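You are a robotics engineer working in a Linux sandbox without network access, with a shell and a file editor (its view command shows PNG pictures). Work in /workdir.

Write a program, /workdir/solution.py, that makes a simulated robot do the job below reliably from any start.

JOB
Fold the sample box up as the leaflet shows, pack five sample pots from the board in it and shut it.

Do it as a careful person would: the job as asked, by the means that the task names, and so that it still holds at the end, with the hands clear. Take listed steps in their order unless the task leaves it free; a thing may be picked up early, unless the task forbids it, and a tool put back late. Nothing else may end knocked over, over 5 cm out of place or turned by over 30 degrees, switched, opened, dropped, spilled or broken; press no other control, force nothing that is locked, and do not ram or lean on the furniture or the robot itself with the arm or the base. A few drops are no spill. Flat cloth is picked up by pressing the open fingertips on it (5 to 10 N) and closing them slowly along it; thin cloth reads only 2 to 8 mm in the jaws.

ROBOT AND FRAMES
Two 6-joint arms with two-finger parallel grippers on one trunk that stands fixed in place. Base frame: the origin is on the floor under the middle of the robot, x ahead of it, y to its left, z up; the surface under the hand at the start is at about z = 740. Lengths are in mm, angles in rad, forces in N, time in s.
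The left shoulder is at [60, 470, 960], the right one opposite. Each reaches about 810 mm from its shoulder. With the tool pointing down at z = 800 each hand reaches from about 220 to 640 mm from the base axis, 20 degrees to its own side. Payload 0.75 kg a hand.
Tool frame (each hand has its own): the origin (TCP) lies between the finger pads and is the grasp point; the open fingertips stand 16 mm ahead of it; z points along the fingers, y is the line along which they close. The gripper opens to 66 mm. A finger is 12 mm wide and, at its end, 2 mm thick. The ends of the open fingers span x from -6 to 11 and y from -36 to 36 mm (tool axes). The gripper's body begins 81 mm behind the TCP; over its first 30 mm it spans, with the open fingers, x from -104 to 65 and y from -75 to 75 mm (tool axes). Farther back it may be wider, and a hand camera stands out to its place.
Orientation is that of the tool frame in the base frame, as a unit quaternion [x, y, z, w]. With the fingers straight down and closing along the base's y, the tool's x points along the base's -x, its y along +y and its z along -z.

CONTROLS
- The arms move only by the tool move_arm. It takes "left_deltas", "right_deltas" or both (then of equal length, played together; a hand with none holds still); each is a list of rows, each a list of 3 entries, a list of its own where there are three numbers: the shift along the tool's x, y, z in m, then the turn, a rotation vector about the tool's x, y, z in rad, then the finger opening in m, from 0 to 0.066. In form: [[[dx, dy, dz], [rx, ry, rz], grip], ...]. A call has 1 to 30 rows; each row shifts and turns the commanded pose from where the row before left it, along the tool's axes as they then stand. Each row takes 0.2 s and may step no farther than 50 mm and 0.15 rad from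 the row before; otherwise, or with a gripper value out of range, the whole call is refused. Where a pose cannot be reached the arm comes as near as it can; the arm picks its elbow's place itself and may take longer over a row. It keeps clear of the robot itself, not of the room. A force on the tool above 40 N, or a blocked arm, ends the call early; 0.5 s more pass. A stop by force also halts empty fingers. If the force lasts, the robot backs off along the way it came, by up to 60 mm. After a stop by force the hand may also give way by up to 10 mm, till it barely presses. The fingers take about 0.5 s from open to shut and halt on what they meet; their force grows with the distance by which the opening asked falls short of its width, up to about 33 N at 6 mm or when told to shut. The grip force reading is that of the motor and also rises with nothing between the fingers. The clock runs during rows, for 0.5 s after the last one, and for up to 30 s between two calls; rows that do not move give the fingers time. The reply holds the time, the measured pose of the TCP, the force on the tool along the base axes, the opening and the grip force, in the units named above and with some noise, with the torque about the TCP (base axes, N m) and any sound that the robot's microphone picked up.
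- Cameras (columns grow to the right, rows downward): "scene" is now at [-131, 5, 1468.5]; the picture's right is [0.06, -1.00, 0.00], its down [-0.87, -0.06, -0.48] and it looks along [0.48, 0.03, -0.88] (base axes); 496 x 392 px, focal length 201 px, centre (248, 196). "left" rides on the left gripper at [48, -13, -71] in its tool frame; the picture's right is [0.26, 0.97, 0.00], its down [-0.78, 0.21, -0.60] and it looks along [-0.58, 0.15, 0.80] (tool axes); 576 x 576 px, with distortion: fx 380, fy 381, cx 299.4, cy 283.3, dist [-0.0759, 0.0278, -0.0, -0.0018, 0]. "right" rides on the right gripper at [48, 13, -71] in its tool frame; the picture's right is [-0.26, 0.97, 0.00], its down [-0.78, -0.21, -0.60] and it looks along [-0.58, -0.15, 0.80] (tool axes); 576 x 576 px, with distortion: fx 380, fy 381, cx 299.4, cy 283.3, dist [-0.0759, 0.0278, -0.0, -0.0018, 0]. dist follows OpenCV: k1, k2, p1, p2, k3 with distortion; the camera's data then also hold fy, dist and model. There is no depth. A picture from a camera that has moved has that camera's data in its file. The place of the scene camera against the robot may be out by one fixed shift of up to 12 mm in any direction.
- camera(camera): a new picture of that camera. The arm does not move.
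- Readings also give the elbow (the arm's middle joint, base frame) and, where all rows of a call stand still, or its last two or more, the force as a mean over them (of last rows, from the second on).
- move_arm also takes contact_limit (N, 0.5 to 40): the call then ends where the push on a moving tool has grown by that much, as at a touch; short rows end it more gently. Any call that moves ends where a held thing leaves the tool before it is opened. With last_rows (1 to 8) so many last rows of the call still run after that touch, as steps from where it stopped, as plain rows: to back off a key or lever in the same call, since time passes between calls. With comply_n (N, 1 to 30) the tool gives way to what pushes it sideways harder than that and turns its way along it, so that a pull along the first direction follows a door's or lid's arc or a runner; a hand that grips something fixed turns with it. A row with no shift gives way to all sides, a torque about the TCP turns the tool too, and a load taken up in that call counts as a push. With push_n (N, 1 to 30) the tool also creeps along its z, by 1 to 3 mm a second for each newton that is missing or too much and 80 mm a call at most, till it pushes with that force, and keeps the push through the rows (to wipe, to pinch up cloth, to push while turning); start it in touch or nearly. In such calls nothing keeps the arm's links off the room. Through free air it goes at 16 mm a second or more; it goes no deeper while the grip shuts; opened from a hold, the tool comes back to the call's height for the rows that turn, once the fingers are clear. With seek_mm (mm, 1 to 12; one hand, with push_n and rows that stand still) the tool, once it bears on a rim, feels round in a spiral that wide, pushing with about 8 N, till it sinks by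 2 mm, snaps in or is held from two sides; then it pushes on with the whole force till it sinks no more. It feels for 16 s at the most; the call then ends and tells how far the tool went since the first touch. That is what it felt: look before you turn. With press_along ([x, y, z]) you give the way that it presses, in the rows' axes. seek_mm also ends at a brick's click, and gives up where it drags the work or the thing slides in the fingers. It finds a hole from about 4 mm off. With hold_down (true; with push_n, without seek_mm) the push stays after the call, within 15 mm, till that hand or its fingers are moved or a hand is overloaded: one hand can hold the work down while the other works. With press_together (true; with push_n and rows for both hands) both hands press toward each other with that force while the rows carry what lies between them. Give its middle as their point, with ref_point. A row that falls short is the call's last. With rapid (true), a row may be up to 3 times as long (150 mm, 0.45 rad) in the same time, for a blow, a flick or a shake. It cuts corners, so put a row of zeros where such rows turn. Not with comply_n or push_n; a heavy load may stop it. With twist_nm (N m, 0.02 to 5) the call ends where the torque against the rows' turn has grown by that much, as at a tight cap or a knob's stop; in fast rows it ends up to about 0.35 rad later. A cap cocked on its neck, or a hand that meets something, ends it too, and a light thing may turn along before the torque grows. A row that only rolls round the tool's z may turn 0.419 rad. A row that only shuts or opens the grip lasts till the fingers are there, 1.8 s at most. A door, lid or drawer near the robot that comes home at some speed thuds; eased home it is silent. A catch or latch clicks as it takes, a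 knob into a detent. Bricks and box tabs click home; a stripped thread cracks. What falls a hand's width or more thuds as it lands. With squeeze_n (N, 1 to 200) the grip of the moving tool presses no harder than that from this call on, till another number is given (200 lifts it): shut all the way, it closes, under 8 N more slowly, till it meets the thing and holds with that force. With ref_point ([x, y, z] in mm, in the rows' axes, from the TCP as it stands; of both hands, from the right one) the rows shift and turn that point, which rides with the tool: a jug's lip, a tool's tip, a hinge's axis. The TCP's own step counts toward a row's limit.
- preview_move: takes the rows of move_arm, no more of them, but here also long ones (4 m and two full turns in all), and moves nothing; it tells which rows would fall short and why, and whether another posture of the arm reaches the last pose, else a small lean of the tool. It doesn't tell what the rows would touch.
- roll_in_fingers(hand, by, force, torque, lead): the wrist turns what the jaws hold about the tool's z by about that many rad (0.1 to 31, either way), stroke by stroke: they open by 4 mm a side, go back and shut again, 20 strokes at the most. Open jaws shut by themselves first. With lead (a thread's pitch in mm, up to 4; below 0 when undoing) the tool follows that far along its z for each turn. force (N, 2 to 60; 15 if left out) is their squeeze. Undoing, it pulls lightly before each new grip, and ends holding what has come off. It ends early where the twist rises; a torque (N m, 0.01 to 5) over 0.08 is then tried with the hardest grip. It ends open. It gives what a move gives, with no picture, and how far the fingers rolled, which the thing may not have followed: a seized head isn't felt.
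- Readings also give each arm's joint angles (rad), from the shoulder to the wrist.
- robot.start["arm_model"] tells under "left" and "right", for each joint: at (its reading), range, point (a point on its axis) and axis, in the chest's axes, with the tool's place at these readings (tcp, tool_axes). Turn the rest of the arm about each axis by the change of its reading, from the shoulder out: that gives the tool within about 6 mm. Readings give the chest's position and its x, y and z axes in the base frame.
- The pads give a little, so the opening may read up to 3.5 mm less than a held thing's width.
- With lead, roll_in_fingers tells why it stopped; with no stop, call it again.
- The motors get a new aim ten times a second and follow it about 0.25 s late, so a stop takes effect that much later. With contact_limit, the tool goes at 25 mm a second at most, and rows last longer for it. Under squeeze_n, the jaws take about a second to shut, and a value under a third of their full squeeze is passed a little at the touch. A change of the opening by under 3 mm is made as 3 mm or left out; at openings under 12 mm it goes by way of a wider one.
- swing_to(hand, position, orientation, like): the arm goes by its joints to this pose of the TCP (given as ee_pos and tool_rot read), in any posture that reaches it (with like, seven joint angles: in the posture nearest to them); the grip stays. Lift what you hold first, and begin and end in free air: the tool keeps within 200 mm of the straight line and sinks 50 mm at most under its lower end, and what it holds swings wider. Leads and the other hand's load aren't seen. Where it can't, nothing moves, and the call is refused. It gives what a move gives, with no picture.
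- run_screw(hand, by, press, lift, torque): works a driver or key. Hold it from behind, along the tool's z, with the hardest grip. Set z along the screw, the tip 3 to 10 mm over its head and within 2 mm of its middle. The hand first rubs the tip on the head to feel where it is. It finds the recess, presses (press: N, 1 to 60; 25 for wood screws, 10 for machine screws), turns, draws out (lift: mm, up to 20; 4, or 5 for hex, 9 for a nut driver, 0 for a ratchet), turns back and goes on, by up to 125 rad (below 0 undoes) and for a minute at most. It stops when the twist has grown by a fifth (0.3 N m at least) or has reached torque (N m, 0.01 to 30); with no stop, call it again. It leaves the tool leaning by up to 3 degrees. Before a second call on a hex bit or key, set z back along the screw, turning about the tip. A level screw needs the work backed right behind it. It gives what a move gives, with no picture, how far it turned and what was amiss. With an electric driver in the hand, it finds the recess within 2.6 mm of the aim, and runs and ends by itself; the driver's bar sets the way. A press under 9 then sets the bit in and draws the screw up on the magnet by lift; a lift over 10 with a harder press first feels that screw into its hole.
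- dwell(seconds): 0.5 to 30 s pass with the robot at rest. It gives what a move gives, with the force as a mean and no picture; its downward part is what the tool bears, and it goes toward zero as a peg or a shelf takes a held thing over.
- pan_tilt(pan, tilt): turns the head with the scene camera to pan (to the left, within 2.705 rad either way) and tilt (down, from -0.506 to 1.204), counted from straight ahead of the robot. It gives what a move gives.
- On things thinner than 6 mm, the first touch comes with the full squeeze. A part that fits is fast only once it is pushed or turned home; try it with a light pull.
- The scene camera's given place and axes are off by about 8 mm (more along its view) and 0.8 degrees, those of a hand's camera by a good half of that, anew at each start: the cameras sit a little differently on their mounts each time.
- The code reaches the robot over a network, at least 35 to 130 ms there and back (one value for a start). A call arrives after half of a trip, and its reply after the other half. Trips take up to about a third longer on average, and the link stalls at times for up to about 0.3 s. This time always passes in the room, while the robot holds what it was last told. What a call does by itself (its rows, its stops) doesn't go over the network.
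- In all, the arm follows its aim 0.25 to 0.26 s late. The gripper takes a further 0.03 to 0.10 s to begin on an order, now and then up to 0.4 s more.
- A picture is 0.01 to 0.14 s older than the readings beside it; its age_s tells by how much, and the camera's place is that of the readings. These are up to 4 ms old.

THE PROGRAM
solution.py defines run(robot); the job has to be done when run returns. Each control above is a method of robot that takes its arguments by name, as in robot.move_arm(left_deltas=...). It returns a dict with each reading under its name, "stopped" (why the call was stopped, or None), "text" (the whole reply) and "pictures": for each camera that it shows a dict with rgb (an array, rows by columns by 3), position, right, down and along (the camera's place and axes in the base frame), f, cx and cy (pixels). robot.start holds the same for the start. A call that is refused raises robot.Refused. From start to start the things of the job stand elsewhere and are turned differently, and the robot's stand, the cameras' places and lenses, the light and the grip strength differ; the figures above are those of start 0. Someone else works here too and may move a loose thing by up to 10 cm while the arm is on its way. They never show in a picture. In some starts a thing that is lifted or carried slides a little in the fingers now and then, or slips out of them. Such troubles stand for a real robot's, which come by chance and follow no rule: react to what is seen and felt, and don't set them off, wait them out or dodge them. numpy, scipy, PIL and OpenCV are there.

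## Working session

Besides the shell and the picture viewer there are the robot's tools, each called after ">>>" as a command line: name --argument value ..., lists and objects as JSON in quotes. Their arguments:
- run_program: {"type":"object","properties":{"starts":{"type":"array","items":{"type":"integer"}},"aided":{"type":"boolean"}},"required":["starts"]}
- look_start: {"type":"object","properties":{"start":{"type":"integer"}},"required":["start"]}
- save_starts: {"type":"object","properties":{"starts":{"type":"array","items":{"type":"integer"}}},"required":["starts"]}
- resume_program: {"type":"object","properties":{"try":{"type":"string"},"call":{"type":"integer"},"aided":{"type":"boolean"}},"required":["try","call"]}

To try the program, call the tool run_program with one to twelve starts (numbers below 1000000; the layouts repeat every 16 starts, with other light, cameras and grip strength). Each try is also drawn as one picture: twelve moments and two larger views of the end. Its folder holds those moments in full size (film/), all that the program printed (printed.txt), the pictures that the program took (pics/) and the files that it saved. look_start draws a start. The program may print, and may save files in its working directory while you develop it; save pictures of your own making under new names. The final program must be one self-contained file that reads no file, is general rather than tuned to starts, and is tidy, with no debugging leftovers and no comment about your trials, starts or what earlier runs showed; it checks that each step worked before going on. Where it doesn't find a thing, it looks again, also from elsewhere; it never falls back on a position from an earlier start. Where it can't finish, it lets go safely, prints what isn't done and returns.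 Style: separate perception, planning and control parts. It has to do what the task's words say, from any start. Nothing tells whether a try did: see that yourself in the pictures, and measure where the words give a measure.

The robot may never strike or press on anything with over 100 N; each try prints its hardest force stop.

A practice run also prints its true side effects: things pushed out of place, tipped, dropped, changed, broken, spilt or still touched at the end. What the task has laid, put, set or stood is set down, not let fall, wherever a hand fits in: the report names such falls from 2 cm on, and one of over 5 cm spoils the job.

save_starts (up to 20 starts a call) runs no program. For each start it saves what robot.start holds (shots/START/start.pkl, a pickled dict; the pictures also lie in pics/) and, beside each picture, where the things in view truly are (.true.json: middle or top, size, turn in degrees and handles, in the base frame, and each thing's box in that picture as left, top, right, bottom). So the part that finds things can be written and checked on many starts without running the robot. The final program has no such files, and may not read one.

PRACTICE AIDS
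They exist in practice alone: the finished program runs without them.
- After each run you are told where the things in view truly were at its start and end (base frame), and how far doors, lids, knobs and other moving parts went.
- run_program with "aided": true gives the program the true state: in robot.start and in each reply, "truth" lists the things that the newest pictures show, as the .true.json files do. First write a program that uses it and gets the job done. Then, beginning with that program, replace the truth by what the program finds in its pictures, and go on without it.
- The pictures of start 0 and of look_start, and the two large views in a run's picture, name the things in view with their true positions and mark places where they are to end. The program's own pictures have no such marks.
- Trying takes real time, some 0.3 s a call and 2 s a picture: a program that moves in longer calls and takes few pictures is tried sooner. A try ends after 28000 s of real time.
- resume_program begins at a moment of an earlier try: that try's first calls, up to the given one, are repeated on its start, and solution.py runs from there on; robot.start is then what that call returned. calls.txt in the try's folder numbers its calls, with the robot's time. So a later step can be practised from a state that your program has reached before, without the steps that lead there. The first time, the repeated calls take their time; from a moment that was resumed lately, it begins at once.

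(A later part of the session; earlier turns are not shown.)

```bash
cd /workdir; sed -n 1,330p src/c_plan.py
```

```text
# ======================================================================================================================
# Planning: room for the arms
# ======================================================================================================================

WRIST_REACH, BODY_MARGIN, HAND_MARGIN, FINGER_MARGIN, AMPLE = 597.0, 8.0, 14.0, 2.0, 20.0


@dataclass
class World:
    """All that is known of the table: places of box, board and leaflet, feet of loose pots, spots of packed ones."""
    box: Box
    board: np.ndarray
    leaflet: np.ndarray
    pots: list
    packed: list = field(default_factory=list)

    def fixtures(self):
        leaflet = [] if self.leaflet is None else leaflet_solids(self.leaflet)
        return [PLINTH, board_solid(self.board), *leaflet, *map(pot_solid, self.pots)]

    def contents(self):
        return [pot_solid(self.box.frame.out([x, y, CARD])) for x, y in self.packed]

    def bent(self, angles):
        return replace(self, box=self.box.bent(angles))

    def at(self, place):
        return replace(self, box=self.box.at(place))


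def joint_room(hand, joints):
    """For each posture, how far it is from the ends of the arm's range, in mm at the hand."""
    ends = np.minimum(joints - JOINT_RANGE[:, 0], JOINT_RANGE[:, 1] - joints).min(-1)
    upper = np.linalg.norm(UPPER_ARM)
    bend = joints[..., 2] - np.arctan2(UPPER_ARM[0], UPPER_ARM[2])
    stretch = np.sqrt(upper ** 2 + FOREARM ** 2 + 2 * upper * FOREARM * np.cos(bend))
    return np.minimum(200 * (ends - 0.09), WRIST_REACH - stretch)


def ball_room(balls, world, touching=()):
    """For each posture, the mm that hand and forearm have to spare. The fingers may touch the panels named."""
    clear = np.where(ON_FINGER, np.inf, balls[..., 2] - TABLE_Z - CARD)
    for solid in world.fixtures() + world.contents():
        clear = np.minimum(clear, solid.distance(balls))
    for name, solid in world.box.raised_solids().items():
        clear = np.minimum(clear, np.where(ON_FINGER & (name in touching), np.inf, solid.distance(balls)))
    clear = clear - BALL_RADII
    return np.where(ON_FINGER, 3 * (clear - FINGER_MARGIN), clear - BODY_MARGIN).min(-1)


def room_between(balls, others):
    """For each posture of one arm, the mm to spare from all the postures of the other."""
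    gaps = cdist(balls.reshape(-1, 3), others.reshape(-1, 3)) - np.tile(BALL_RADII, others[..., 0, 0].size)
    return (gaps.min(-1).reshape(balls.shape[:-1]) - BALL_RADII).min(-1) - HAND_MARGIN


def park_joints(hand):
    waist = 40.0 if hand == 'left' else 0.0
    return solve_arm(hand, SHOULDER[hand] + vectors(200 * cosd(waist), 200 * sind(waist), 80), hand_rot(waist + 90))


def plan_travel(hand, start, goal, gap, world, others):
    """Joint angles along a free way between two postures, lifting the arm as far as needed."""
    def spare(joints):
        balls = Arm(hand, joints).balls(gap)
        return np.minimum(ball_room(balls, world), room_between(balls, others))

    def lifted(joints, by):
        return joints - by * np.eye(6)[1]

    needed, park = min(6.0, spare(np.array([start, goal])).min() - 1), park_joints(hand)
    lifts = sorted(itertools.product((0, 0.12, 0.25, 0.4, 0.6), repeat=2), key=sum)
    routes = [[lifted(start, a), lifted(goal, b)] for a, b in lifts]
    routes += [[lifted(start, a), np.r_[start[0], park[1:3], start[3:]], np.r_[goal[0], park[1:3], goal[3:]], lifted(goal, b)]
               for a, b in lifts]
    for route in routes:
        if spare(polyline([start, *route, goal], 0.06)).min() >= needed:
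            return polyline([start, *route, goal], 0.17)[1:]
    raise Trouble(f'there is no free way for the {hand} arm')


def leaning(hand, points, lean, roll):
    """Fingers down, the wrist leaning toward the arm's shoulder."""
    x, y, _ = np.moveaxis(SHOULDER[hand] - points, -1, 0)
    return hand_rot(np.degrees(np.arctan2(y, x)), lean) @ turn(2, roll)


def plan_view(hand, seat, points, distance, world, others, near, taken=()):
    """A posture in which the hand's camera sees most of these points, from another side than in the views already taken."""
    target = points.mean(0)
    lean, roll, factor = grid(np.arange(-30, 46, 7.5), np.arange(-180, 180, 15.0), [0.8, 1.0, 1.25]).T
    rots = leaning(hand, target, lean, roll)
    along = rots @ seat.rot[:, 2]
    tcps = target - along * (distance * factor)[:, None] - rots @ seat.origin
    joints = solve_arm(hand, tcps, rots)
    rays = unit((points - tcps[:, None]) @ rots - seat.origin)
    fingers = hand_balls(FULL_GAP)[BALL_SIDES != 0] - seat.origin
    hidden = ((fingers ** 2).sum(-1) - (rays @ fingers.T) ** 2 < (HAND_BALLS[BALL_SIDES != 0, 3] + 3) ** 2).any(-1)
    seen = ~hidden & (np.abs(rays @ seat.rot[:, :2]).max(-1) < 0.7 * rays @ seat.rot[:, 2])
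    merit = (80 * seen.mean(-1) - 60 * np.hypot(along[:, 0], along[:, 1]) ** 2 - 50 * np.abs(factor - 1)
             - 4 * np.abs(joints - near).max(-1))
    for view in taken:
        merit += 25 * np.minimum(np.linalg.norm(rots[:, :, 0] - view.carrier().rot[:, 0], axis=-1), 1.4)
    reachable = np.flatnonzero(joint_room(hand, joints) > 5)
    balls = Arm(hand, joints[reachable]).balls(FULL_GAP)
    free = reachable[(ball_room(balls, world) > 12) & (room_between(balls, others) > 10)
                     & (balls[..., 2].min(-1) > TABLE_Z + 70)]
    return joints[free[np.argmax(merit[free])]] if len(free) else None


# ======================================================================================================================
# Planning: the strokes of each step, in the frame of the box
# ======================================================================================================================

@dataclass(eq=False)
class Way:
    """One way to do a step: named strokes, the panels that the fingers touch, and the panel angles passed through."""
    strokes: dict
    touching: tuple = ()
    stages: tuple = ({},)
    held_on: tuple = ()
    cost: float = 0.0
    frame: Frame = field(default_factory=lambda: Frame.flat(0, 0, 0))

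    def __post_init__(self):
        self.outline = sum((s[np.unique(np.linspace(0, len(s) - 1, 4).astype(int))] for s in self.strokes.values()),
                           next(iter(self.strokes.values()))[0]).placed(self.frame)


@dataclass
class Plan:
    """A way, the hand that takes it, and the pose in which the other hand holds the box down."""
    way: Way
    hand: str
    merit: float
    hold: Stroke = None


def on_flap(radius, angle, inward=0.0):
    """In the frame of a crease, a point of its flap."""
    return vectors(-radius * cosd(angle) + inward * sind(angle), 0, CARD / 2 + radius * sind(angle) + inward * cosd(angle))


def seating(flip, lean):
    """One finger comes down beyond a flap's edge, and the hand tilts till the other one stands behind the crease."""
    outer = vectors(4 - FULL_GAP + 1, 0, 0)
    return {'descend': Stroke.of_tip(outer + vectors([-6, -6, -6, -6, -6, -3, 0], 0, [75, 45, 22, 12, 7, 7, 7]),
                                     hand_rot(0, -5, lean, flip), FULL_GAP, -flip),
            'seat': Stroke.of_tip(outer, hand_rot(0, SEAT_TILTS, lean, flip), FULL_GAP, -flip, force=-14 * Z)}


def pumping(length, starts, flip, lean):
    """The outer finger takes the flap by its edge, and the hand rocks on the inner one to lift it.

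    The flap keeps a part of each lift, so that the next one, from the next of these angles, takes it higher."""
    anchor, push, strokes = vectors(4, 0, CARD), -20 * Z, {}
    for number, start in enumerate(starts):
        to_edge = on_flap(length, start + np.linspace(0, PUMP, 12), -CARD / 2) - anchor
        slopes = np.degrees(np.arctan2(to_edge[:, 2], -to_edge[:, 0]))
        tilts = slopes - slopes[0] + LEVEL_TILT + start / 20
        gaps = np.linalg.norm(to_edge, axis=1) * cosd(slopes - tilts)
        closing = np.r_[FULL_GAP, ramp(FULL_GAP, gaps[0], 5), [gaps[0]] * 3]
        rots, opening = hand_rot(0, tilts, lean, flip), np.minimum(gaps[-1] + 3 + 5 * np.arange(9), FULL_GAP)
        strokes[f'pinch {number}'] = Stroke.of_tip(anchor, rots[0], closing, flip,
                                                   np.where(closing > gaps[0], closing, gaps[0] - OVERCLOSE), push)
        strokes[f'rock {number}'] = Stroke.of_tip(anchor, rots[1:], gaps[1:], flip, gaps[1:] - OVERCLOSE, push)
        ease = Stroke.of_tip(anchor, hand_rot(0, np.linspace(tilts[-1], 2, 9), lean, flip), opening, flip)
        strokes[f'ease {number}'] = (strokes[f'rock {number}'][[-1, -1]] + ease).pushing(LIGHT_PUSH)
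    return strokes


def forking(length, flip, lean):
    """From the end of the prising, the fingers go round the lifted flap and shut on it."""
    tilt, gap, lifted, radius = -30.0, 34.0, 19.0, length - 16
    upward, across = vectors(sind(tilt), 0, cosd(tilt)), vectors(cosd(tilt), 0, -sind(tilt))
    beside = on_flap(length, lifted, -CARD / 2) - 3 * across
    under = beside - upward * (beside[2] - 3) / upward[2]
    share = np.linspace(0, 1, 9)[1:]
    fork = Stroke.of_tip(np.linspace(vectors(4 - FULL_GAP, 0, 9), under, 9)[1:], hand_rot(0, 4 + (tilt - 4) * share, lean, flip),
                         FULL_GAP + (gap - FULL_GAP) * share ** 2, -flip)
    gaps = np.maximum(gap * (1 - 1.2 * share), 0)
    shut = Stroke.of_tip(np.linspace(under + across * gap / 2, on_flap(radius, 90 + tilt), 9)[1:],
                         hand_rot(0, tilt, lean, flip), gaps)
    return {'fork': fork, 'shut': shut + shut[[-1, -1]]}, radius


def swinging(radius, start, end, flip, lean, gap=0.0):
    angles = ramp(start, end, 6)
    return Stroke.of_tip(on_flap(radius, angles), hand_rot(0, angles - 90, lean, flip), gap)


def creasing(start, peak, flip, lean):
    """With a standing flap between the fingers, one goes down on the parent and the other presses the flap toward it."""
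    anchor, push, angles = vectors(46, 0, CARD), -18 * Z, ramp(70, peak, 8)
    over = Stroke.of_tip(anchor + 10 * Z, hand_rot(0, 3, lean, flip), FULL_GAP, flip)
    to_flap = np.r_[vectors([-64, -60], 0, [8, 14]), on_flap(np.linspace(24, 30, len(angles)), angles, -CARD / 2) - anchor]
    crease = Stroke.of_tip(anchor, hand_rot(0, np.degrees(np.arctan2(to_flap[:, 2], -to_flap[:, 0])), lean, flip),
                           np.linalg.norm(to_flap, axis=1), flip, force=push)
    part = Stroke.of_tip(np.linspace(start, anchor + 10 * Z, 7)[1:], hand_rot(0, np.linspace(-15, 3, 7)[1:], lean, flip),
                         np.minimum(np.linspace(0, 80, 7)[1:], FULL_GAP), flip)
    return {'part': part, 'anchor': over.shifted(-10 * Z), 'crease': crease,
            'leave': (crease[-1] + crease[::-2]).pushing(LIGHT_PUSH) + over + over.onward(70 * Z, 20)}


LEVEL_TILT, SEAT_TILTS = -np.degrees(np.arcsin(CARD / FULL_GAP)), np.arange(-5, 1.1, 0.5)
PUMP, OVERCLOSE, SWING, EAR_PEAK, LIGHT_PUSH = 43.0, 11.0, 128.0, 147.0, -10 * Z
FLAP_PEAKS = {'left side': 158.0, 'right side': 158.0, 'inner wall': 168.0, 'left lid wing': 172.0,
              'right lid wing': 172.0, 'lid flap': 172.0}
LEANS = (0, -12, 12, -24, 24)


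@functools.cache
def flap_ways(name):
    """Ways to fold a flap while its parent lies flat."""
    panel, peak, ways = PANELS[name], FLAP_PEAKS[name], []
    for along, flip, lean in itertools.product((0, -22, 22), (1, -1), LEANS):
        fork, radius = forking(panel.length, flip, lean)
        strokes = {**seating(flip, lean), **pumping(panel.length, (0, 10, 18) if name == 'inner wall' else (0, 17), flip, lean), **fork, 'fold': swinging(radius, 60, SWING, flip, lean),
                   'return': swinging(radius, SWING, 76, flip, lean)}
        if peak > SWING:
            strokes.update(creasing(on_flap(radius, 76), peak, flip, lean))
        else:
            opened = strokes['return'][[-1] * 3].opened(30)
            strokes['leave'] = opened + opened.onward(60 * Z, 20)
        ways.append(Way(strokes, (name,), ({name: 60}, {name: SWING}), (), abs(along) / 8 + abs(lean) / 3,
                        panel.frame @ Frame.flat(0, along, 0)))
    return tuple(ways)


@functools.cache
def ear_ways(name):
    """One finger stands inside the ear, and the other comes round it from outside and takes the ear along.

    The first sweep keeps the finger flat on the ear, so that it cannot push the side wall over and jam the ear."""
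    ear, side = PANELS[name], PANELS[PANELS[name].parent]
    outward, onward = -side.frame.rot[:, 0], -ear.frame.rot[:, 0]
    corner, push = vectors(side.crease[0], ear.crease[1], CARD), -16 * Z

    def beside_ear(radius, angle, clear):
        radius, angle, clear = (np.reshape(value, (-1, 1)) for value in (radius, angle, clear))
        return (corner + radius * (cosd(angle) * onward - sind(angle) * outward)
                + clear * (sind(angle) * onward + cosd(angle) * outward))

    def sweeping(radius, start, end, least, flip):
        angles = np.r_[[start] * 3, ramp(start, end, 7)]
        anchor = beside_ear(radius, end, -CARD / 2)[0]
        outer = beside_ear(np.maximum(radius * cosd(end - angles), least), angles, np.r_[28, 20, 13, np.linspace(7, 0, len(angles) - 3)])
        x, y, _ = (anchor - outer).T
        gaps = np.minimum(np.hypot(x, y), FULL_GAP)
        return Stroke.of_tip(anchor, hand_rot(np.degrees(np.arctan2(y, x)), np.interp(gaps, [5, 40], [0, 4]), 0, flip), gaps, flip)

    ways = []
    for flip in (1, -1):
        sweeps = [sweeping(*sweep, flip) for sweep in EAR_SWEEPS]
        strokes = {'descend': sweeps[0][[0] * 3].shifted(vectors(0, 0, [75, 45, 15]))}
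        for number, (sweep, onward_sweep) in enumerate(zip(sweeps, sweeps[1:] + [None])):
            back = sweep[[-1, -1, -2, -3, -4, -5, -6, -8, -10, 1, 0, 0]].pushing(LIGHT_PUSH)
            if onward_sweep:
                above = Stroke.of_tip(np.linspace(sweep.tip[0], onward_sweep.tip[0], 5) + 10 * Z, Slerp([0, 4], Rotation.from_matrix(
                    [sweep.rot[0], onward_sweep.rot[0]]))(range(5)).as_matrix(), FULL_GAP, flip)
            else:
                above = back.onward(70 * Z, 18).pushing(0)
            strokes.update({f'anchor {number}': sweep[0], f'return {number}': back + above,
                            f'sweep {number}': (sweep + replace(sweep[[-1] * 2], grip=np.zeros(2))).pushing(push)})
        ways.append(Way(strokes, (name, ear.parent), tuple({name: angle} for angle in (0, 60, EAR_PEAK))))
    return tuple(ways)


EAR_SWEEPS = ((47, 0, 56, 26), (40, 26, 110, 30), (50, 58, EAR_PEAK, 30))
FRONT = ('front wall', 'wall top', 'inner wall', 'left front ear', 'right front ear')
ROLLED = dict.fromkeys(FRONT + ('left side', 'right side'), 90.0)
RIDGE, DOUBLE_WALL = 57.6, 9.7


def rolling(flip, lean):
    """The outer finger stands the front wall up, the inner one takes the inner wall down, and both squeeze it home."""
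    angles = np.r_[14, 22, ramp(22, 90, 6)]
    tilts = np.interp(angles, [20, 60], [2, 20])
    ridge = on_flap(RIDGE, angles, -CARD / 2)
    outer = ridge - np.interp(angles, [14, 90], [8, 14])[:, None] * vectors(sind(tilts), 0, cosd(tilts))
    stand = Stroke.of_tip(outer, hand_rot(0, tilts, lean, flip), FULL_GAP, -flip, force=np.outer(angles / 90, 5 * X))
    tilts = ramp(20, -40, 6)
    rear = Stroke.of_tip(vectors(-CARD / 2 - 14 * sind(np.maximum(tilts, 0)), 0, np.linspace(45, 50, len(tilts))), hand_rot(0, tilts, lean, flip), FULL_GAP, -flip,
                         force=4 * X)
    gaps, tilts, heights = polyline([(FULL_GAP, -40, 50), (42, -40, 50), (34, 0, 47), (29, 0, 38), (22, 0, 31), (15, 0, 26)], 4).T
    roll = Stroke.of_tip(vectors(-CARD / 2, 0, heights), hand_rot(0, tilts, lean, flip), gaps, -flip,
                         force=np.outer(np.interp(tilts, [-30, -10], [1, 0]), 4 * X + 6 * Z) - 6 * Z)
    squeeze = Stroke.of_tip(vectors(-CARD / 2, 0, 24), hand_rot(0, 0, lean, flip), DOUBLE_WALL, -flip, np.zeros(5))
    opened = squeeze[[-1] * 3].opened(34)
    return {'stand': stand, 'rear': rear, 'roll': roll, 'squeeze': squeeze, 'leave': opened + opened.onward(70 * Z, 20)}


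@functools.cache
def front_ways():
    """Ways to lift the front wall by the ridge that the folded inner wall makes, and to roll it over the ears."""
    ways = []
    for along, flip, lean in itertools.product((0, -15, 15), (1, -1), LEANS[:3]):
        strokes = {**seating(flip, lean), **pumping(RIDGE, (0, 17), flip, lean), **rolling(flip, lean)}
        ways.append(Way(strokes, FRONT, ({}, {'front wall': 50}, ROLLED), tuple(HOLD_SPOTS), abs(along) / 8 + abs(lean) / 3,
                        PANELS['front wall'].frame @ Frame.flat(0, along, 0)))
    return tuple(ways)


def grip_ways(box):
    """Ways to take the box by a wall that stands, or to drag the flat blank with a fingertip."""
    ways = []
    for name in ('left side', 'right side'):
        angle = box.angles[name]
        for along, flip, lean in itertools.product((0, -30, 30), (1, -1), (0, -20, 20)) if angle > 50 else ():
            rot = hand_rot(0, angle - 90, lean, flip)
            descend = Stroke.of_tip(on_flap(30, angle) + vectors(0, 0, [60, 35, 15, 0]), rot, 34)
            strokes = {'descend': descend, 'hold': descend[[-1] * 4].opened(0), 'leave': descend[[3, 3, 3, 2, 1, 0]]}
            ways.append(Way(strokes, (name,), cost=abs(along) / 8 + abs(lean) / 3,
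                            frame=PANELS[name].frame @ Frame.flat(0, along, 0)))
    for heading, y in itertools.product(range(0, 360, 45), (30, 60)) if not ways else ():
        descend = Stroke.of_tip(vectors(0, y, CARD + np.array([70, 40, 20, 10])), hand_rot(heading))
        ways.append(Way({'descend': descend, 'hold': descend[-1].shifted(-10 * Z), 'leave': descend[::-1]}))
    return ways


HOLD_SPOTS = {'back wall': grid([-80, 0, 80], [105]), 'lid': grid([-80, 0, 80], [150, 195, 240]),
              'left lid wing': grid([-116], [175, 220]), 'right lid wing': grid([116], [175, 220])}


def plan_hold(hand, world, way, others):
    """The best pose in which a hand can press the box on the table while the other hand takes its way."""
    spots = np.concatenate([HOLD_SPOTS[name] for name in way.held_on])
    spot, lean, roll = grid(np.arange(len(spots)), [0, 15, 30, 42], [0, 45, 90, 135, 180, -135, -90, -45]).T
```

```bash
cd /workdir; sed -n 331,560p src/c_plan.py
```

```text
    points = world.box.frame.out(vectors(*spots[spot.astype(int)].T, CARD))
    poses = Stroke.of_tip(points, leaning(hand, points, lean, roll))
    joints = solve_arm(hand, poses.tcp, poses.rot)
    spare, cost = joint_room(hand, joints), lean / 8 + np.linalg.norm(spots, axis=1)[spot.astype(int)] / 40 + np.abs(joints[:, 5])
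    for stage in (*way.stages, None):
        left = np.flatnonzero(spare >= 0)
        if not len(left):
            return None, -np.inf
        balls = Arm(hand, joints[left]).balls(0.0)
        spare[left] = np.minimum(spare[left], room_between(balls, others) if stage is None else ball_room(balls, world.bent(stage)))
    best = np.argmax(np.where(spare >= 0, np.minimum(spare, AMPLE) - cost, -np.inf))
    return (poses[int(best)], spare[best]) if spare[best] >= 0 else (None, -np.inf)


def rim_room(world, stages):
    """The mm that the box has to spare from the other things while it passes through these stages."""
    rim = np.concatenate([world.box.bent(stage).rim(25) for stage in stages])
    rim = rim[rim[:, 2] > TABLE_Z + 2 * CARD]
    return min(solid.distance(rim).min() for solid in world.fixtures()) - BODY_MARGIN if len(rim) else np.inf


def choose(ways, world, enough=np.inf, hands=HANDS):
    """The best plan that these ways offer where the box now is, or the first with enough room; None if there is none."""
    ranked, box_room = [], rim_room(world, ways[0].stages)
    for way, hand in itertools.product(ways, hands) if box_room >= 0 else ():
        path = way.outline.placed(world.box.frame)
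        joints = solve_arm(hand, path.tcp, path.rot)
        spare = min(joint_room(hand, joints).min(), box_room, AMPLE, *-3 * TABLE.distance(path.tip[path.tip[:, 2] < TABLE_Z + 5]))
        if spare >= 0 and np.abs(np.diff(joints, axis=0)).max() < np.pi:
            ranked.append((spare - way.cost, spare, way, hand, joints))
    best = None
    for merit, spare, way, hand, joints in sorted(ranked, key=lambda entry: -entry[0]):
        if best and (best.merit >= merit or best.merit + best.way.cost >= enough):
            break
        balls, hold = Arm(hand, joints).balls(way.outline.gap), None
        spare = min(spare, *(ball_room(balls, world.bent(stage), way.touching).min() for stage in way.stages))
        if way.held_on and spare >= 0:
            hold, hold_room = plan_hold(OTHER[hand], world, way, balls)
            spare = min(spare, hold_room)
        if spare >= 0 and (not best or spare - way.cost > best.merit):
            best = Plan(way, hand, spare - way.cost, hold)
    return best


# ======================================================================================================================
# Planning: where the box has to stand for a step, and how it gets there
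# ======================================================================================================================

MAP_CORNER, MAP_CELL, MAP_SIZE = np.array([-150.0, -700.0]), 5.0, np.array([250, 350])
YAW_TO_MM, PASSING_ROOM, GOOD_ROOM, HOLDER_REACH = 3.0, 14.0, 8.0, 700.0
REACH_RADII, REACH_YAWS = np.arange(100, 900, 20.0), np.arange(-180, 181, 7.5)


def thinned(points, spacing):
    """One low and one high point, at most, of each square of this size."""
    return points[np.unique(np.c_[np.round(points[:, :2] / spacing), points[:, 2] > 20], axis=0, return_index=True)[1]]


class Floor:
    """Where on the table the box has room in its present shape, and the shortest ways to there."""

    def __init__(self, world, may_turn):
        cells = MAP_CORNER + MAP_CELL * grid(*map(np.arange, MAP_SIZE))
        layers = [np.min([solid.distance(vectors(*cells.T, TABLE_Z + height)) for solid in world.fixtures()], axis=0)
                  for height in (2, 40)]
        self.map = np.reshape(layers, (2, *MAP_SIZE))
        self.rim = thinned(world.box.frame.into(world.box.rim(20)), 14)
        here, self.step = world.box.place, 15.0 if may_turn else 6.0
        axes = [now + self.step * np.arange(min(0, np.ceil((low - now) / self.step)), max(0, (high - now) // self.step) + 1)
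                for now, (low, high) in zip(here, [(280, 660), (-150, 600)])]
        axes.append(here[2] + np.arange(0, 360 if may_turn else 1, self.step / YAW_TO_MM))
        self.places = grid(*axes)
        self.start = int(np.argmin(np.linalg.norm(self.places - here, axis=1)))
        self.room, overhang = self.survey(self.rim, self.places)
        self.lengths, self.before = dijkstra(self.link(list(map(len, axes)), overhang), directed=False, indices=self.start,
                                             return_predecessors=True)

    def work_room(self, box, way, places):
        """For each place, a guess at the room that the raised panels and the hand leave in a step."""
        rim = box.frame.into(np.concatenate([box.bent(stage).rim(25) for stage in way.stages]))
        wrists = way.outline.tcp - 90 * way.outline.rot[..., 2]
        return np.minimum(self.survey(thinned(rim[rim[:, 2] > 20], 20), places)[0] - BODY_MARGIN,
                          self.survey(thinned(wrists, 30), places)[0] - 35)

    def survey(self, rim, places):
        """For each place, the mm between points of the box and the other things, and how far they overhang the table."""
        rooms, overhangs = [], []
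        for some in np.array_split(places, len(places) // 4000 + 1):
            points = rim[:, :2] @ np.swapaxes(turn(2, some[:, 2])[:, :2, :2], 1, 2) + some[:, None, :2]
            cells = np.clip(np.round((points - MAP_CORNER) / MAP_CELL).astype(int), 0, MAP_SIZE - 1)
            rooms.append(self.map[(rim[:, 2] > 20).astype(int), cells[..., 0], cells[..., 1]].min(-1, initial=99))
            overhangs.append((np.abs(points - TABLE.frame.origin[:2]) - TABLE.half[:2]).max((1, 2), initial=0))
        return np.concatenate(rooms), np.concatenate(overhangs)

    def link(self, shape, overhang):
        toll = 1 + np.maximum(PASSING_ROOM - self.room, 0) / 2 + np.maximum(30 - self.room, 0) / 30 + overhang / 100
        free, nodes = self.room >= min(self.room[self.start] - 2, 1), np.arange(len(toll)).reshape(shape)
        pairs = [(nodes[1:], nodes[:-1], 1), (nodes[:, 1:], nodes[:, :-1], 1), (nodes[1:, 1:], nodes[:-1, :-1], 1.4),
                 (nodes[1:, :-1], nodes[:-1, 1:], 1.4), (nodes, np.roll(nodes, 1, axis=2), 1)]
        one, other, length = (np.concatenate([np.broadcast_to(pair[i], pair[0].shape).ravel() for pair in pairs]) for i in range(3))
        kept = free[one] & free[other]
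        return coo_matrix(((self.step * length * (toll[one] + toll[other]) / 2)[kept], (one[kept], other[kept])), (len(toll),) * 2)

    def path_to(self, node):
        """Places from where the box is to one of the places, in as few straight legs as leave it the room."""
        nodes = [node]
        while nodes[0] != self.start:
            nodes.insert(0, self.before[nodes[0]])
        corners, scale = self.places[nodes], np.array([1, 1, YAW_TO_MM])
        corners[:, 2] = np.unwrap(corners[:, 2], period=360)
        path, first = [corners[:1]], 0
        while first < len(nodes) - 1:
            for last in range(len(nodes) - 1, first, -1):
                leg = ramp(corners[first] * scale, corners[last] * scale, 12) / scale
                if self.survey(self.rim, leg)[0].min() >= min(self.room[nodes[first:last + 1]].min(), PASSING_ROOM) - 1:
                    break
            path.append(leg)
            first = last
        return np.concatenate(path)


@functools.cache
def reach_table(ways):
    """The room that an arm has in the best of these ways, by distance and yaw of the box as seen from its shoulder."""
    places = grid(SHOULDER['left'][0] + REACH_RADII, SHOULDER['left'][1:2], REACH_YAWS)
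    rots, origins = turn(2, places[:, 2:]), vectors(places[:, :1], places[:, 1:2], TABLE_Z)
    best = np.full(len(places), -40.0)
    for way in sorted(ways, key=lambda way: way.cost):
        marks, chosen = np.c_[way.outline.tcp, 200 * way.outline.rot.reshape(-1, 9)], [0]
        for _ in range(6):
            chosen.append(np.argmax(cdist(marks, marks[chosen]).min(-1)))
        poses, open_ = way.outline[sorted(chosen)], best < AMPLE - way.cost
        joints = solve_arm('left', rotate(rots[open_], poses.tcp) + origins[open_], rots[open_] @ poses.rot)
        spare = np.where(np.ptp(joints[..., 3:], axis=1).max(-1) < 3.6, joint_room('left', joints).min(-1), -40)
        best[open_] = np.maximum(best[open_], np.minimum(spare, 2 * AMPLE) - way.cost)
    return best.reshape(len(REACH_RADII), -1)


def reach_at(ways, places):
    """A quick guess at the merit of the best plan for each of many places of the box."""
    best = np.full(len(places), -np.inf)
    for hand in HANDS:
        x, y = (places[:, :2] - SHOULDER[hand][:2]).T
        at = [(np.hypot(x, y) - REACH_RADII[0]) / np.diff(REACH_RADII)[0],
              (wrap(places[:, 2] - np.degrees(np.arctan2(y, x))) - REACH_YAWS[0]) / np.diff(REACH_YAWS)[0]]
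        merit = map_coordinates(reach_table(ways), at, order=1, mode='nearest')
        if ways[0].held_on:
            spots = np.concatenate([HOLD_SPOTS[name] for name in ways[0].held_on])
            spots = spots @ np.swapaxes(turn(2, places[:, 2])[:, :2, :2], 1, 2) + places[:, None, :2]
            merit = np.minimum(merit, HOLDER_REACH - np.linalg.norm(spots - SHOULDER[OTHER[hand]][:2], axis=-1).min(-1))
        best = np.maximum(best, merit)
    return best


def plan_station(world, agenda, tries=60):
    """A path to the place from which most of the coming steps can be done. The agenda lists groups of steps in order."""
    def worth(merits):
        total, onward, merits = 0.0, True, iter(merits)
        for group in agenda:
            group = np.array([next(merits) for _ in group])
            total = total + onward * (np.clip(group / GOOD_ROOM, 0, 1) * (1 + np.clip(group, 0, AMPLE) / 100)).sum(0)
            onward = onward & (group >= GOOD_ROOM).all(0)
        return total

    floor, steps = Floor(world, bool(world.box.raised_solids())), sum(agenda, [])
    nodes = np.flatnonzero(np.isfinite(floor.lengths))
    places, tolls = floor.places[nodes], floor.lengths[nodes] / 1500 + np.maximum(1 - floor.room[nodes] / PASSING_ROOM, 0)
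    guesses, stages = [], itertools.accumulate((step.result for step in steps), Box.bent, initial=world.box)
    for step, box in zip(steps, stages):
        guesses.append(np.minimum(reach_at(step.ways, places), floor.work_room(box, step.ways[0], places)))
    guesses = np.array(guesses)
    hopes, best, best_worth = np.where(worth(guesses) > 0, worth(guesses) - tolls, -np.inf), None, -np.inf
    for attempt in range(tries):
        at = np.argmax(hopes)
        if hopes[at] <= best_worth + attempt / tries:
            break
        merits, there = np.full(len(steps), -1.0), world.at(places[at])
        for number, step in enumerate(steps):
            hoped = np.r_[merits[:number], guesses[number:, at]]
            if worth(hoped) > worth(np.r_[merits[:number], -1, hoped[number + 1:]]):
                plan = choose(step.ways, there, AMPLE - 5)
                merits[number] = max(plan.merit, 0.5) if plan else -1
            there = there.bent(step.result)
        if worth(merits) > 0 and worth(merits) - tolls[at] > best_worth:
            best, best_worth = nodes[at], worth(merits) - tolls[at]
        apart = np.hypot(np.linalg.norm(places[:, :2] - places[at, :2], axis=1), YAW_TO_MM * wrap(places[:, 2] - places[at, 2]))
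        hopes -= (hopes[at] - worth(merits) + tolls[at]) * np.exp(-(apart / 70) ** 2)
        hopes[apart < 25] = -np.inf
    return None if best is None else floor.path_to(best)


def plan_slide(world, path):
    """The hold with which the box can be moved farthest along a path, and the part of the path that it allows."""
    best = (1, np.inf, None)
    for way, hand in itertools.product(grip_ways(world.box), HANDS):
        held = way.strokes['hold'][-1].placed(way.frame)
        rots = turn(2, path[:, 2])
        joints = solve_arm(hand, rotate(rots, held.tcp) + vectors(*path[:, :2].T, TABLE_Z), rots @ held.rot)
        spare = np.where(np.abs(np.diff(joints, axis=0, prepend=joints[:1])).max(-1) < 0.6, joint_room(hand, joints), -1)
        if spare[:2].min() >= 0:
            spare = np.minimum(spare, ball_room(Arm(hand, joints).balls(34.0), world.at((5000, 0, 0))))
        count = int(np.argmax(np.r_[spare, -1] < 0))
        merit = min(*spare[:count], AMPLE, AMPLE) - way.cost
        if (count, merit) > best[:2] and all(choose([way], world.at(path[i]), hands=[hand]) for i in (0, count - 1)):
            best = (count, merit, Plan(way, hand, merit))
    return best[2], path[:best[0]]


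@dataclass
class Step:
    """A step of the folding: its name, the ways to do it, and the angles at which it leaves the panels."""
    name: str
    kind: str
    result: dict

    @property
    def ways(self):
        return {'flap': flap_ways, 'ear': ear_ways, 'front': lambda name: front_ways()}[self.kind](self.name)


def flap_step(name):
    return Step(name, 'flap', {name: SET_SHARE * FLAP_PEAKS[name]})


FOLDING = [[flap_step(f'{side} side') for side in HANDS],
           [Step(name, 'ear', {name: SET_SHARE * EAR_PEAK}) for name in PANELS if 'ear' in name],
           [flap_step('inner wall')],
           [Step('front wall', 'front', ROLLED)],
           [flap_step(name) for name in ('left lid wing', 'right lid wing', 'lid flap')]]
```

```bash
cd /workdir; cat src/d_control.py src/e_job.py
```

```text
# ======================================================================================================================
# Control
# ======================================================================================================================

SAG = np.array([0.0, 2.1, 2.0, 6.0, 3.0, 0.0]) / 1000
FRICTION = np.array([0.3, 5.6, 4.5, 2.3, 3.3, 2.5]) / 1000
FRICTION_PER_LOAD = np.array([0.0, 1.0, 1.0, 5.0, 3.0, 0.0]) / 1000
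ROW_SHIFT, ROW_TURN, ROW_JOINT, ROWS_PER_CALL = 42.0, 0.14, 0.17, 30


@dataclass
class Servo:
    """What is known of one arm: the joint angles ordered and aimed at, and the way that each joint last went."""
    ordered: np.ndarray
    aim: np.ndarray
    grip: float
    drift: np.ndarray = field(default_factory=lambda: np.zeros(6))
    in_step: bool = False


class Rig:
    """Moves the soft arms to true poses, allowing for their calibration, sag, friction and load."""

    def __init__(self, robot):
        self.robot, self.reading = robot, robot.start
        self.calibration = first_calibrations(robot.start)
        self.servo = {hand: Servo(self.read_joints(hand), self.read_joints(hand), self.gap(hand)) for hand in HANDS}

    def read_joints(self, hand):
        return read_joints(self.reading, hand)

    def joints(self, hand):
        return self.read_joints(hand) + self.calibration[hand].joints

    def gap(self, hand):
        return read_gap(self.reading, hand)

    def balls(self, hand):
        return Arm(hand, self.joints(hand)).balls(self.gap(hand))[None]

    def force(self, hand):
        return np.array(self.reading[hand + '_ft_force'], float)

    def torque(self, hand):
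        return np.array(self.reading[hand + '_torque'], float)

    def pose(self, hand, side=0):
        """Where the hand truly is, as a stroke of one pose."""
        arm, gap = Arm(hand, self.joints(hand)), self.gap(hand)
        tip = arm.tcp + self.calibration[hand].shift + arm.rot @ fingertip(arm.rot, side, gap)
        return Stroke.of_tip(tip, arm.rot, gap, side, self.servo[hand].grip)

    def locate(self, hand, stroke):
        """Where the point of the hand truly is that the stroke's last pose has as its tip."""
        now = self.pose(hand)
        return now.tcp[0] + now.rot[0] @ stroke.rot[-1].T @ (stroke.tip[-1] - stroke.tcp[-1])

    def follow(self, hand, stroke, **options):
        """Plays a stroke; tells whether it ran to its end."""
        calibration = self.calibration[hand]
        joints = solve_arm(hand, stroke.tcp - calibration.shift, stroke.rot)
        if joint_room(hand, joints).min() < -15:
            raise Trouble(f'a pose is beyond the reach of the {hand} arm')
        load = Arm(hand, joints).torques(stroke.tip - calibration.shift, stroke.force)
        return self.follow_joints(hand, joints, stroke.grip, load, **options)

    def follow_joints(self, hand, joints, grips, load=0.0, **options):
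        servo, aims = self.servo[hand], joints - self.calibration[hand].joints
        weights = Arm(hand, joints).weight_torques()
        orders = aims + load / JOINT_STIFFNESS - SAG * weights
        rows = []
        for aim, order, weight, grip in zip(aims, orders, weights, np.broadcast_to(grips, len(aims))):
            servo.drift = np.clip(servo.drift + (aim - servo.aim) / 0.004, -1, 1)
            order = np.clip(order + servo.drift * (FRICTION + FRICTION_PER_LOAD * np.abs(weight)),
                            JOINT_RANGE[:, 0] + 0.002, JOINT_RANGE[:, 1] - 0.002)
            rows += self.rows_between(hand, servo.ordered, order, grip)
            servo.aim, servo.ordered, servo.grip = aim, order, float(grip)
        for first in range(0, len(rows), ROWS_PER_CALL):
            if not self.call('move_arm', **{hand + '_deltas': rows[first:first + ROWS_PER_CALL]}, **options):
                return False
        return True

    @staticmethod
    def rows_between(hand, start, end, grip):
        for count in itertools.count(max(1, int(np.ceil(np.abs(end - start).max() / ROW_JOINT)))):
            arm = Arm(hand, np.linspace(start, end, count + 1))
            back = np.swapaxes(arm.rot[:-1], 1, 2)
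            shifts, turns = rotate(back, np.diff(arm.tcp, axis=0)), to_rotvec(back @ arm.rot[1:])
            if np.linalg.norm(shifts, axis=1).max() <= ROW_SHIFT and np.linalg.norm(turns, axis=1).max() <= ROW_TURN:
                return [[list(shift / 1000), list(by), float(grip) / 1000] for shift, by in zip(shifts, turns)]

    def call(self, control, **arguments):
        try:
            self.reading = getattr(self.robot, control)(**arguments)
        except self.robot.Refused as refusal:
            for hand in HANDS:
                self.lose_step(hand)
            raise Trouble(f'{control} was refused: {refusal}') from None
        if self.reading['stopped']:
            for hand in HANDS:
                self.lose_step(hand)
        return not self.reading['stopped']

    def lose_step(self, hand):
        """The robot's own aim for this hand is no longer known exactly."""
        servo = self.servo[hand]
        servo.ordered = servo.aim = self.read_joints(hand)
        servo.in_step = False

    def regain_step(self, hand):
        """In free air, sets the robot's aim to the one on record, which rows can only change by steps."""
        servo = self.servo[hand]
        if not servo.in_step:
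            arm = Arm(hand, servo.ordered)
            servo.in_step = self.call('swing_to', hand=hand, position=arm.tcp.tolist(),
                                      orientation=Rotation.from_matrix(arm.rot).as_quat().tolist())

    def move(self, hand, stroke, **options):
        if not self.follow(hand, stroke, **options):
            raise Trouble(f'the {hand} hand was stopped: {self.reading["stopped"]}')

    def wait(self, seconds):
        self.call('dwell', seconds=seconds)

    def press(self, hand, pose, newtons):
        """Lowers a fingertip from just above onto the level surface that the pose names, and presses on it."""
        calibration = self.calibration[hand]
        self.move(hand, pose[[0] * 3].shifted(vectors(0, 0, [6, 3, 0])) + pose.pushing(-newtons / 2 * Z)
                  + pose[[0, 0]].pushing(-newtons * Z))
        found = self.locate(hand, pose)[2] - pose.tip[0, 2]
        if abs(found) > 8 or self.force(hand)[2] < newtons / 4:
            raise Trouble(f'the {hand} hand did not come to press where it should')
        calibration.shift = calibration.shift - Z * found
        self.servo[hand].aim = self.read_joints(hand)

    def picture(self, camera):
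        self.wait(0.5)
        reply = self.robot.camera(camera=camera)
        return View(camera, reply['pictures'][camera], self.reading, self.calibration)


# ======================================================================================================================
# The job
# ======================================================================================================================

SETTING_TIME, WELL_SEEN = 6.0, 0.6


class Bench:
    """Keeps the picture of the world up to date, and moves the hands about in it."""

    def __init__(self, robot):
        self.rig, self.world = Rig(robot), None

    def travel(self, hand, joints, grip):
        rig = self.rig
        rig.regain_step(hand)
        route = plan_travel(hand, rig.joints(hand), joints, max(grip, rig.gap(hand)), self.world, rig.balls(OTHER[hand]))
        if not rig.follow_joints(hand, route, grip):
            raise Trouble(f'the {hand} arm was stopped on its way: {rig.reading["stopped"]}')

    def park(self, hand):
        if np.abs(self.rig.joints(hand) - park_joints(hand))[:3].max() > 0.1:
            self.travel(hand, park_joints(hand), self.rig.servo[hand].grip)

    def reach(self, hand, stroke):
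        """Travels to where a stroke begins."""
        self.travel(hand, solve_arm(hand, stroke.tcp[0] - self.rig.calibration[hand].shift, stroke.rot[0]), stroke.grip[0])

    def view(self, hand, points, distance, taken=()):
        rig = self.rig
        joints = plan_view(hand, rig.calibration[hand].seat, points, distance, self.world, rig.balls(OTHER[hand]),
                           rig.joints(hand), taken)
        if joints is None:
            raise Trouble(f'the {hand} camera cannot be brought over the place')
        self.travel(hand, joints, FULL_GAP)
        return rig.picture(hand)

    def survey(self):
        rig = self.rig
        for hand in HANDS:
            rig.regain_step(hand)
            rig.follow_joints(hand, park_joints(hand)[None], FULL_GAP)
        scene = rig.picture('scene')
        blank = find_blank(scene)
        self.world = self.surroundings(scene, blank.box)
        views = [scene]
        for hand in HANDS:
            taken = []
            for distance in (330, 260, 260, 300):
                view = self.view(hand, blank.box.rim(50), distance, taken)
                if not taken:
                    find_mount(view)
                align(view, blank, 7)
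                sighting = Sighting(view, blank, self.world.fixtures())
                adjust([sighting], [(view.nudge, 0, (25, 25, 25, 4, 4, 4))], (12, 8, 5, 3))
                taken.append(view)
                if sighting.agreement().mean() > 0.6:
                    views.append(view)
                    calibrate(views, blank)
            self.park(hand)
        self.world = self.surroundings(scene, blank.box)

    def surroundings(self, scene, box):
        pots = find_pots(scene, (420, 0), (230, 480), 2 * BOARD_HALF[2], 0.5)
        return World(box, find_board(scene, pots), find_leaflet(scene), pots)

    def look(self):
        """Finds the box anew, in the shape that it is held to have."""
        hand, taken = min(HANDS, key=lambda hand: np.linalg.norm(SHOULDER[hand] - self.world.box.frame.origin)), []
        self.park(OTHER[hand])
        for attempt in range(4):
            if attempt % 2:
                self.park(hand)
                self.world.box, _ = self.sight(self.rig.picture('scene'), 250, 180)
            taken.append(self.view(hand, self.world.box.rim(50), 350, taken))
            box, share = self.sight(taken[-1], 54, 24)
            if share > WELL_SEEN:
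                self.world.box = box
                return
        raise Trouble('the box is not to be seen as it should be')

    def sight(self, view, reach=0, sweep=0):
        screens = self.world.fixtures()[1:]
        return find_box(view, self.world.box, screens, reach, sweep) if reach else fit_box([view], self.world.box, screens)


class Job(Bench):
    def placed(self, plan):
        frame = self.world.box.frame @ plan.way.frame
        return {name: stroke.placed(frame) for name, stroke in plan.way.strokes.items()}

    def begin(self, plan):
        """Brings the hands to their work, and gives the strokes for where the box is then seen to be."""
        rig, other = self.rig, OTHER[plan.hand]
        self.park(other)
        self.reach(plan.hand, self.placed(plan)['descend'])
        self.world.box, share = self.sight(rig.picture(plan.hand))
        if plan.hold:
            self.reach(other, plan.hold.shifted(70 * Z))
            rig.move(other, plan.hold.shifted(70 * Z).onward(-58 * Z, 20))
            rig.press(other, plan.hold, 20)
        return self.placed(plan)

    def let_go(self, plan):
        if plan.hold:
            self.rig.move(OTHER[plan.hand], plan.hold + plan.hold.onward(70 * Z, 15))
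            self.park(OTHER[plan.hand])

    def prise(self, plan, strokes):
        """Lifts a flap off the table; gives the turn by which the hand was found to be out of level."""
        rig, hand = self.rig, plan.hand
        axis = (self.world.box.frame @ plan.way.frame).rot[:, 1]
        seat = strokes['seat']
        rig.move(hand, strokes['descend'])
        rig.press(hand, seat[0], 14)
        for row in range(1, len(seat)):
            rig.move(hand, seat[row])
            if rig.torque(hand) @ axis < 0:
                break
        bias = from_rotvec(np.radians(SEAT_TILTS[row] - 0.6 - LEVEL_TILT) * axis)
        self.note('seat', SEAT_TILTS[row])
        lifts, needed = 0, sum(name.startswith('pinch') for name in strokes)
        for _ in range(needed + 3):
            rock = strokes[f'rock {lifts}'].turned(bias)
            rig.move(hand, strokes[f'pinch {lifts}'].turned(bias), squeeze_n=11)
            pinched = rig.gap(hand)
            rig.move(hand, rock)
            rig.wait(1.5)
            held = rig.gap(hand) > rock.grip[-1] + 2.5
            self.note('rock', pinched, rig.gap(hand), rock.grip[-1])
            rig.move(hand, strokes[f'ease {lifts}'].turned(bias))
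            lifts += held or (lifts and plan.hold is not None)
            if lifts == needed:
                return bias
        raise Trouble('the edge keeps slipping off the finger')

    def fold_flap(self, plan, step):
        rig, hand = self.rig, plan.hand
        strokes = self.begin(plan)
        bias = self.prise(plan, strokes)
        rig.move(hand, strokes['fork'].turned(bias))
        rig.move(hand, strokes['shut'].turned(bias), squeeze_n=25)
        self.note('shut', rig.gap(hand))
        rig.move(hand, strokes['fold'].turned(bias))
        rig.wait(SETTING_TIME)
        rig.move(hand, strokes['return'].turned(bias))
        if 'crease' in strokes:
            rig.move(hand, strokes['part'].turned(bias))
            rig.press(hand, strokes['anchor'].turned(bias), 18)
            self.trace('crease', hand, strokes['crease'].turned(bias), 1)
            rig.wait(SETTING_TIME)
            self.note('peak')
        rig.move(hand, strokes['leave'].turned(bias))
        self.world = self.world.bent(step.result)
        self.look()

    def fold_ear(self, plan, step):
        rig, hand, name = self.rig, plan.hand, step.name
        strokes = self.begin(plan)
        rig.move(hand, strokes['descend'])
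        for sweep, seconds in enumerate((2, 3, SETTING_TIME)):
            rig.press(hand, strokes[f'anchor {sweep}'], 16)
            rig.move(hand, strokes[f'sweep {sweep}'], squeeze_n=20)
            rig.wait(seconds)
            self.note('swept', rig.gap(hand))
            rig.move(hand, strokes[f'return {sweep}'])
            self.note('back')
        self.let_go(plan)
        self.world = self.world.bent({name: SET_SHARE * EAR_PEAK})
        self.look()

    def fold_front(self, plan, step):
        rig, hand = self.rig, plan.hand
        strokes = self.begin(plan)
        bias = self.prise(plan, strokes)
        self.trace('stand', hand, strokes['stand'].turned(bias), 1)
        rig.wait(SETTING_TIME)
        self.trace('rear', hand, strokes['rear'].turned(bias), 1)
        self.trace('roll', hand, strokes['roll'].turned(bias), 8, squeeze_n=200)
        self.trace('squeeze', hand, strokes['squeeze'].turned(bias))
        rig.wait(2)
        self.note('waited')
        rig.move(hand, strokes['leave'].turned(bias))
        self.let_go(plan)
        self.world = self.world.bent(step.result)
        self.look()

    def slide(self, plan, places):
        """Takes hold of the box and moves it through these places."""
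        rig, hand = self.rig, plan.hand
        strokes = self.begin(plan)
        home = self.world.box.frame.inverse()
        rig.move(hand, strokes['descend'])
        if plan.way.touching:
            rig.move(hand, strokes['hold'], squeeze_n=25)
            held = strokes['hold'][-1].shifted(2 * Z)
        else:
            rig.press(hand, strokes['hold'], 12)
            held = strokes['hold']
        self.note('held', rig.gap(hand))
        path = [held.placed(on_table(place) @ home) for place in places[1:]]
        path = sum(path[1:], path[0])
        if not plan.way.touching:
            path = path.pushing(6 * unit(np.diff(path.tip, axis=0, prepend=held.tip)) - 12 * Z)
        rig.move(hand, path)
        self.world = self.world.at(places[-1])
        rig.move(hand, self.placed(plan)['leave'])
        self.look()

    def move_box(self, agenda):
        path = plan_station(self.world, agenda)
        if path is None:
            raise Trouble('there is no place on the table where the next step can be done')
        self.note('station', path[-1])
        while len(path) > 1:
            plan, part = plan_slide(self.world, path)
            if not plan:
                raise Trouble('the box cannot be moved on')
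            self.slide(plan, part)
            path = path[len(part) - 1:]

    def next_step(self, agenda, moved=False):
        for least in (GOOD_ROOM, -np.inf)[moved:]:
            plans = [(choose(step.ways, self.world, AMPLE - 5), step) for step in agenda[0]]
            plans = [(plan, step) for plan, step in plans if plan and plan.merit >= least]
            if plans:
                return max(plans, key=lambda entry: entry[0].merit)
            self.move_box(agenda)
        raise Trouble('no way')
```

```bash
cd /workdir; cat dev/h.py dev/x3.py
```

```text
# ---- development harness ----
import pickle,glob,io,time,os,traceback
np.set_printoptions(precision=1,suppress=True,linewidth=220)
G=globals()
import builtins,sys
OUT=[]
def print(*a,**k):
    OUT.append(' '.join(map(str,a)))
    if LOUD: builtins.print(*a,**k)
LOUD=False
def fail():
    t=traceback.format_exc(limit=-3);OUT.append(t);builtins.print(' | '.join(l.strip() for l in t.split('\n') if l.strip().startswith(('File','<','T','V','I','K','A','N')))[-400:])
class Pk(pickle.Pickler):
    def persistent_id(s,o):
        if isinstance(o,type) and G.get(o.__name__) is o and o.__module__==Trouble.__module__: return o.__name__
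        if isinstance(o,Spy): return 'ROBOT'
class Up(pickle.Unpickler):
    robot=None
    def persistent_load(s,n): return s.robot if n=='ROBOT' else G[n]
def dumps(o): f=io.BytesIO();Pk(f).dump(o);return f.getvalue()
def loads(b,robot=None): u=Up(io.BytesIO(b));u.robot=robot;return u.load()
def ab(k): return ''.join(w[0] for w in k.split()).upper() if k!='lid' else 'LID'
class Spy:
    def __init__(s,robot):
        s.r,s.Refused,s.start,s.truth,s.n=robot,robot.Refused,robot.start,{},0;s.log=[];s.take(robot.start)
    def take(s,r):
        pots=[t for t in r.get('truth') or [] if t['name']=='sample pot' and 'centre' in t]
        if pots: s.truth['pots']=pots
        for t in r.get('truth') or []: s.truth[t['name'].replace('sample box ','')]=t
        s.time=r.get('time',getattr(s,'time',0));s.last=r
    def __getattr__(s,k):
        f=getattr(s.r,k)
        def g(**kw):
            r=f(**kw);s.n+=1;s.take(r)
            s.log.append(f"{s.n} {k} "+' '.join(f"{h[0]} {np.round(r[h+'_ee_pos'],1)} F{np.round(r[h+'_ft_force'])} g{r[h+'_finger_gap']}" for h in HANDS if h+'_deltas' in kw)+f" {len(kw.get('left_deltas',kw.get('right_deltas',[])))}")
            if r.get('stopped'): print('\n'.join('      '+l for l in s.log[-4:]))
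            if r.get('stopped'): print('   STOP',s.n,k,r['stopped'])
            if 'short' in r.get('text',''): print('   SHORT',s.n,[l for l in r['text'].split('\n') if 'short' in l][0][:160])
            return r
        return g
    def box(s):
        t=s.truth['sample box'];return Box(*t['centre'][:2],t['yaw'],{n:s.truth.get(n,{}).get('now',0.) for n in list(PANELS)[1:]})
LAST={}
def show(b):
    ch={k:a for k,a in b.angles.items() if abs(a-LAST.get(k,0))>1.5};LAST.update(ch)
    return f"{b.x:.0f},{b.y:.0f},{b.yaw:.0f} "+' '.join(f'{ab(k)}:{a:.0f}' for k,a in ch.items())
class Dev(Job):
    cheat=False;quiet=False;film=()
    def __init__(s,robot,prev=None):
        s.spy=Spy(robot);s.marks={};s.looks=[];s.stage=None;s.extra={}
        if not(prev and robot.start.get('time',1)>0): Job.__init__(s,s.spy)
        else:
            s.marks=pickle.load(open(glob.glob(f'/workdir/runs/{prev:03d}_*/marks.pkl')[0],'rb'))
            s.stage=min(s.marks,key=lambda k:abs(s.marks[k][0]-robot.start['time']));t,s.spy.n,b=s.marks[s.stage]
            print('resume',s.stage,t,robot.start['time']);st,T=loads(b,s.spy);s.__dict__.update(st);s.spy.truth={**T,**s.spy.truth}
            s.marks={k:v for k,v in s.marks.items() if v[0]<=t}
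    def state(s): return {k:v for k,v in s.__dict__.items() if k not in('spy','marks','looks','stage')}
    def mark(s,name):
        r=s.rig.reading;s.rig.reading={k:v for k,v in r.items() if k!='pictures'}
        s.marks[name]=(s.spy.time,s.spy.n,dumps((s.state(),s.spy.truth)));s.rig.reading=r
        print(f'== {name} call {s.spy.n} t {s.spy.time:.0f}',show(s.spy.box()) if 'sample box' in s.spy.truth else '')
    def do(s,name,f,*a):
        if name in s.marks: return
        f(*a);s.mark(name)
    def note(s,tag,*v):
        if not s.quiet: print('  ',tag,*[x if isinstance(x,str) else np.round(x,1) for x in v],'|',show(s.spy.box()) if 'sample box' in s.spy.truth else '')
    def tip(s,tag,hand,side=0):
        F=s.spy.box().frame;p=s.rig.pose(hand,side);s.note(f'{tag} {hand[0]}',F.into(p.tip[0]),s.rig.force(hand)@F.rot,s.rig.gap(hand))
    def trace(s,tag,hand,stroke,parts=1,**kw):
        for rows in np.array_split(np.arange(len(stroke)),parts):
            part=stroke[rows];s.rig.move(hand,part,**kw);F=s.world.box.frame
            s.note(tag,F.into(part.tip[-1]).round(),'err',(s.rig.locate(hand,part)-part.tip[-1])@F.rot,'F',(s.rig.force(hand)@F.rot).round(),s.rig.gap(hand))
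            if s.film: s.spy.camera(camera=hand);print('      ',' '.join(f'{ab(k)} {s.spy.box().frame.into(s.spy.truth[k]["centre"]).round()}' for k in s.film))
            snd=[l for l in s.spy.last['text'].split('\n') if 'click' in l or 'sound' in l or 'hear' in l]
            if snd: print('   ',snd,{k:v for k,v in s.spy.last.items() if 'sound' in k or 'hear' in k})
    def sight(s,view,reach=0,sweep=0):
        aided='sample box' in s.spy.truth
        s.looks.append(dumps(dict(n=s.spy.n,world=s.world,reach=reach,truth=s.spy.box() if aided else None,views=[packview(view)])))
        if aided and s.cheat: s.world.box=s.world.box.bent(s.spy.box().angles)
        b,share=Job.sight(s,view,reach,sweep)
        if aided:
            t=s.spy.box();d=b.place-t.place;d[2]=wrap(d[2])
            if not s.quiet: print('   fit',s.spy.n,view.camera[0],reach,f'{share:.2f}',d,' '.join(f'{ab(k)}:{a-t.angles[k]:+.0f}' for k,a in b.angles.items() if abs(a-t.angles[k])>3))
            if s.cheat: b=b.bent(t.angles)
        return b,share
    def folding(s,groups):
        while True:
            agenda=[g for g in ([st for st in g if st.name not in s.marks] for g in FOLDING) if g]
            if not agenda or not any(st in g for g in FOLDING[:groups] for st in agenda[0]): return
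            n=s.spy.n;plan,step=s.next_step(agenda,any(f'before {st.name}' in s.marks for st in agenda[0]))
            if s.spy.n>n: s.mark(f'before {step.name}')
            print('  plan',step.name,plan.hand,round(plan.merit),plan.way.cost)
            s.do(step.name,getattr(s,'fold_'+step.kind),plan,step)
    def save(s):
        open('out.txt','w').write('\n'.join(OUT)+'\n');open('log.txt','w').write('\n'.join(s.spy.log));pickle.dump(s.marks,open('marks.pkl','wb'));pickle.dump(s.looks,open('looks.pkl','wb'))
def packview(v):
    d=dict(v.__dict__);d['tones']=cv2.imencode('.jpg',np.clip(np.exp(v.tones)-10,0,255).round().astype(np.uint8),[1,97,cv2.IMWRITE_JPEG_SAMPLING_FACTOR,cv2.IMWRITE_JPEG_SAMPLING_FACTOR_444])[1];d['blind']=np.packbits(v.blind);return d
def unpackview(d):
    v=View.__new__(View);v.__dict__.update(d);v.tones=np.log(cv2.imdecode(d['tones'],1).astype(np.float32)+10);v.blind=np.unpackbits(d['blind'])[:v.tones[...,0].size].reshape(v.tones.shape[:2])>0;return v
def run(robot):
    j=Dev(robot,45);j.cheat=True;rig=j.rig
    try:
        j.do('survey',j.survey);j.folding(4)
    except Exception: fail()
    finally: j.save()
```

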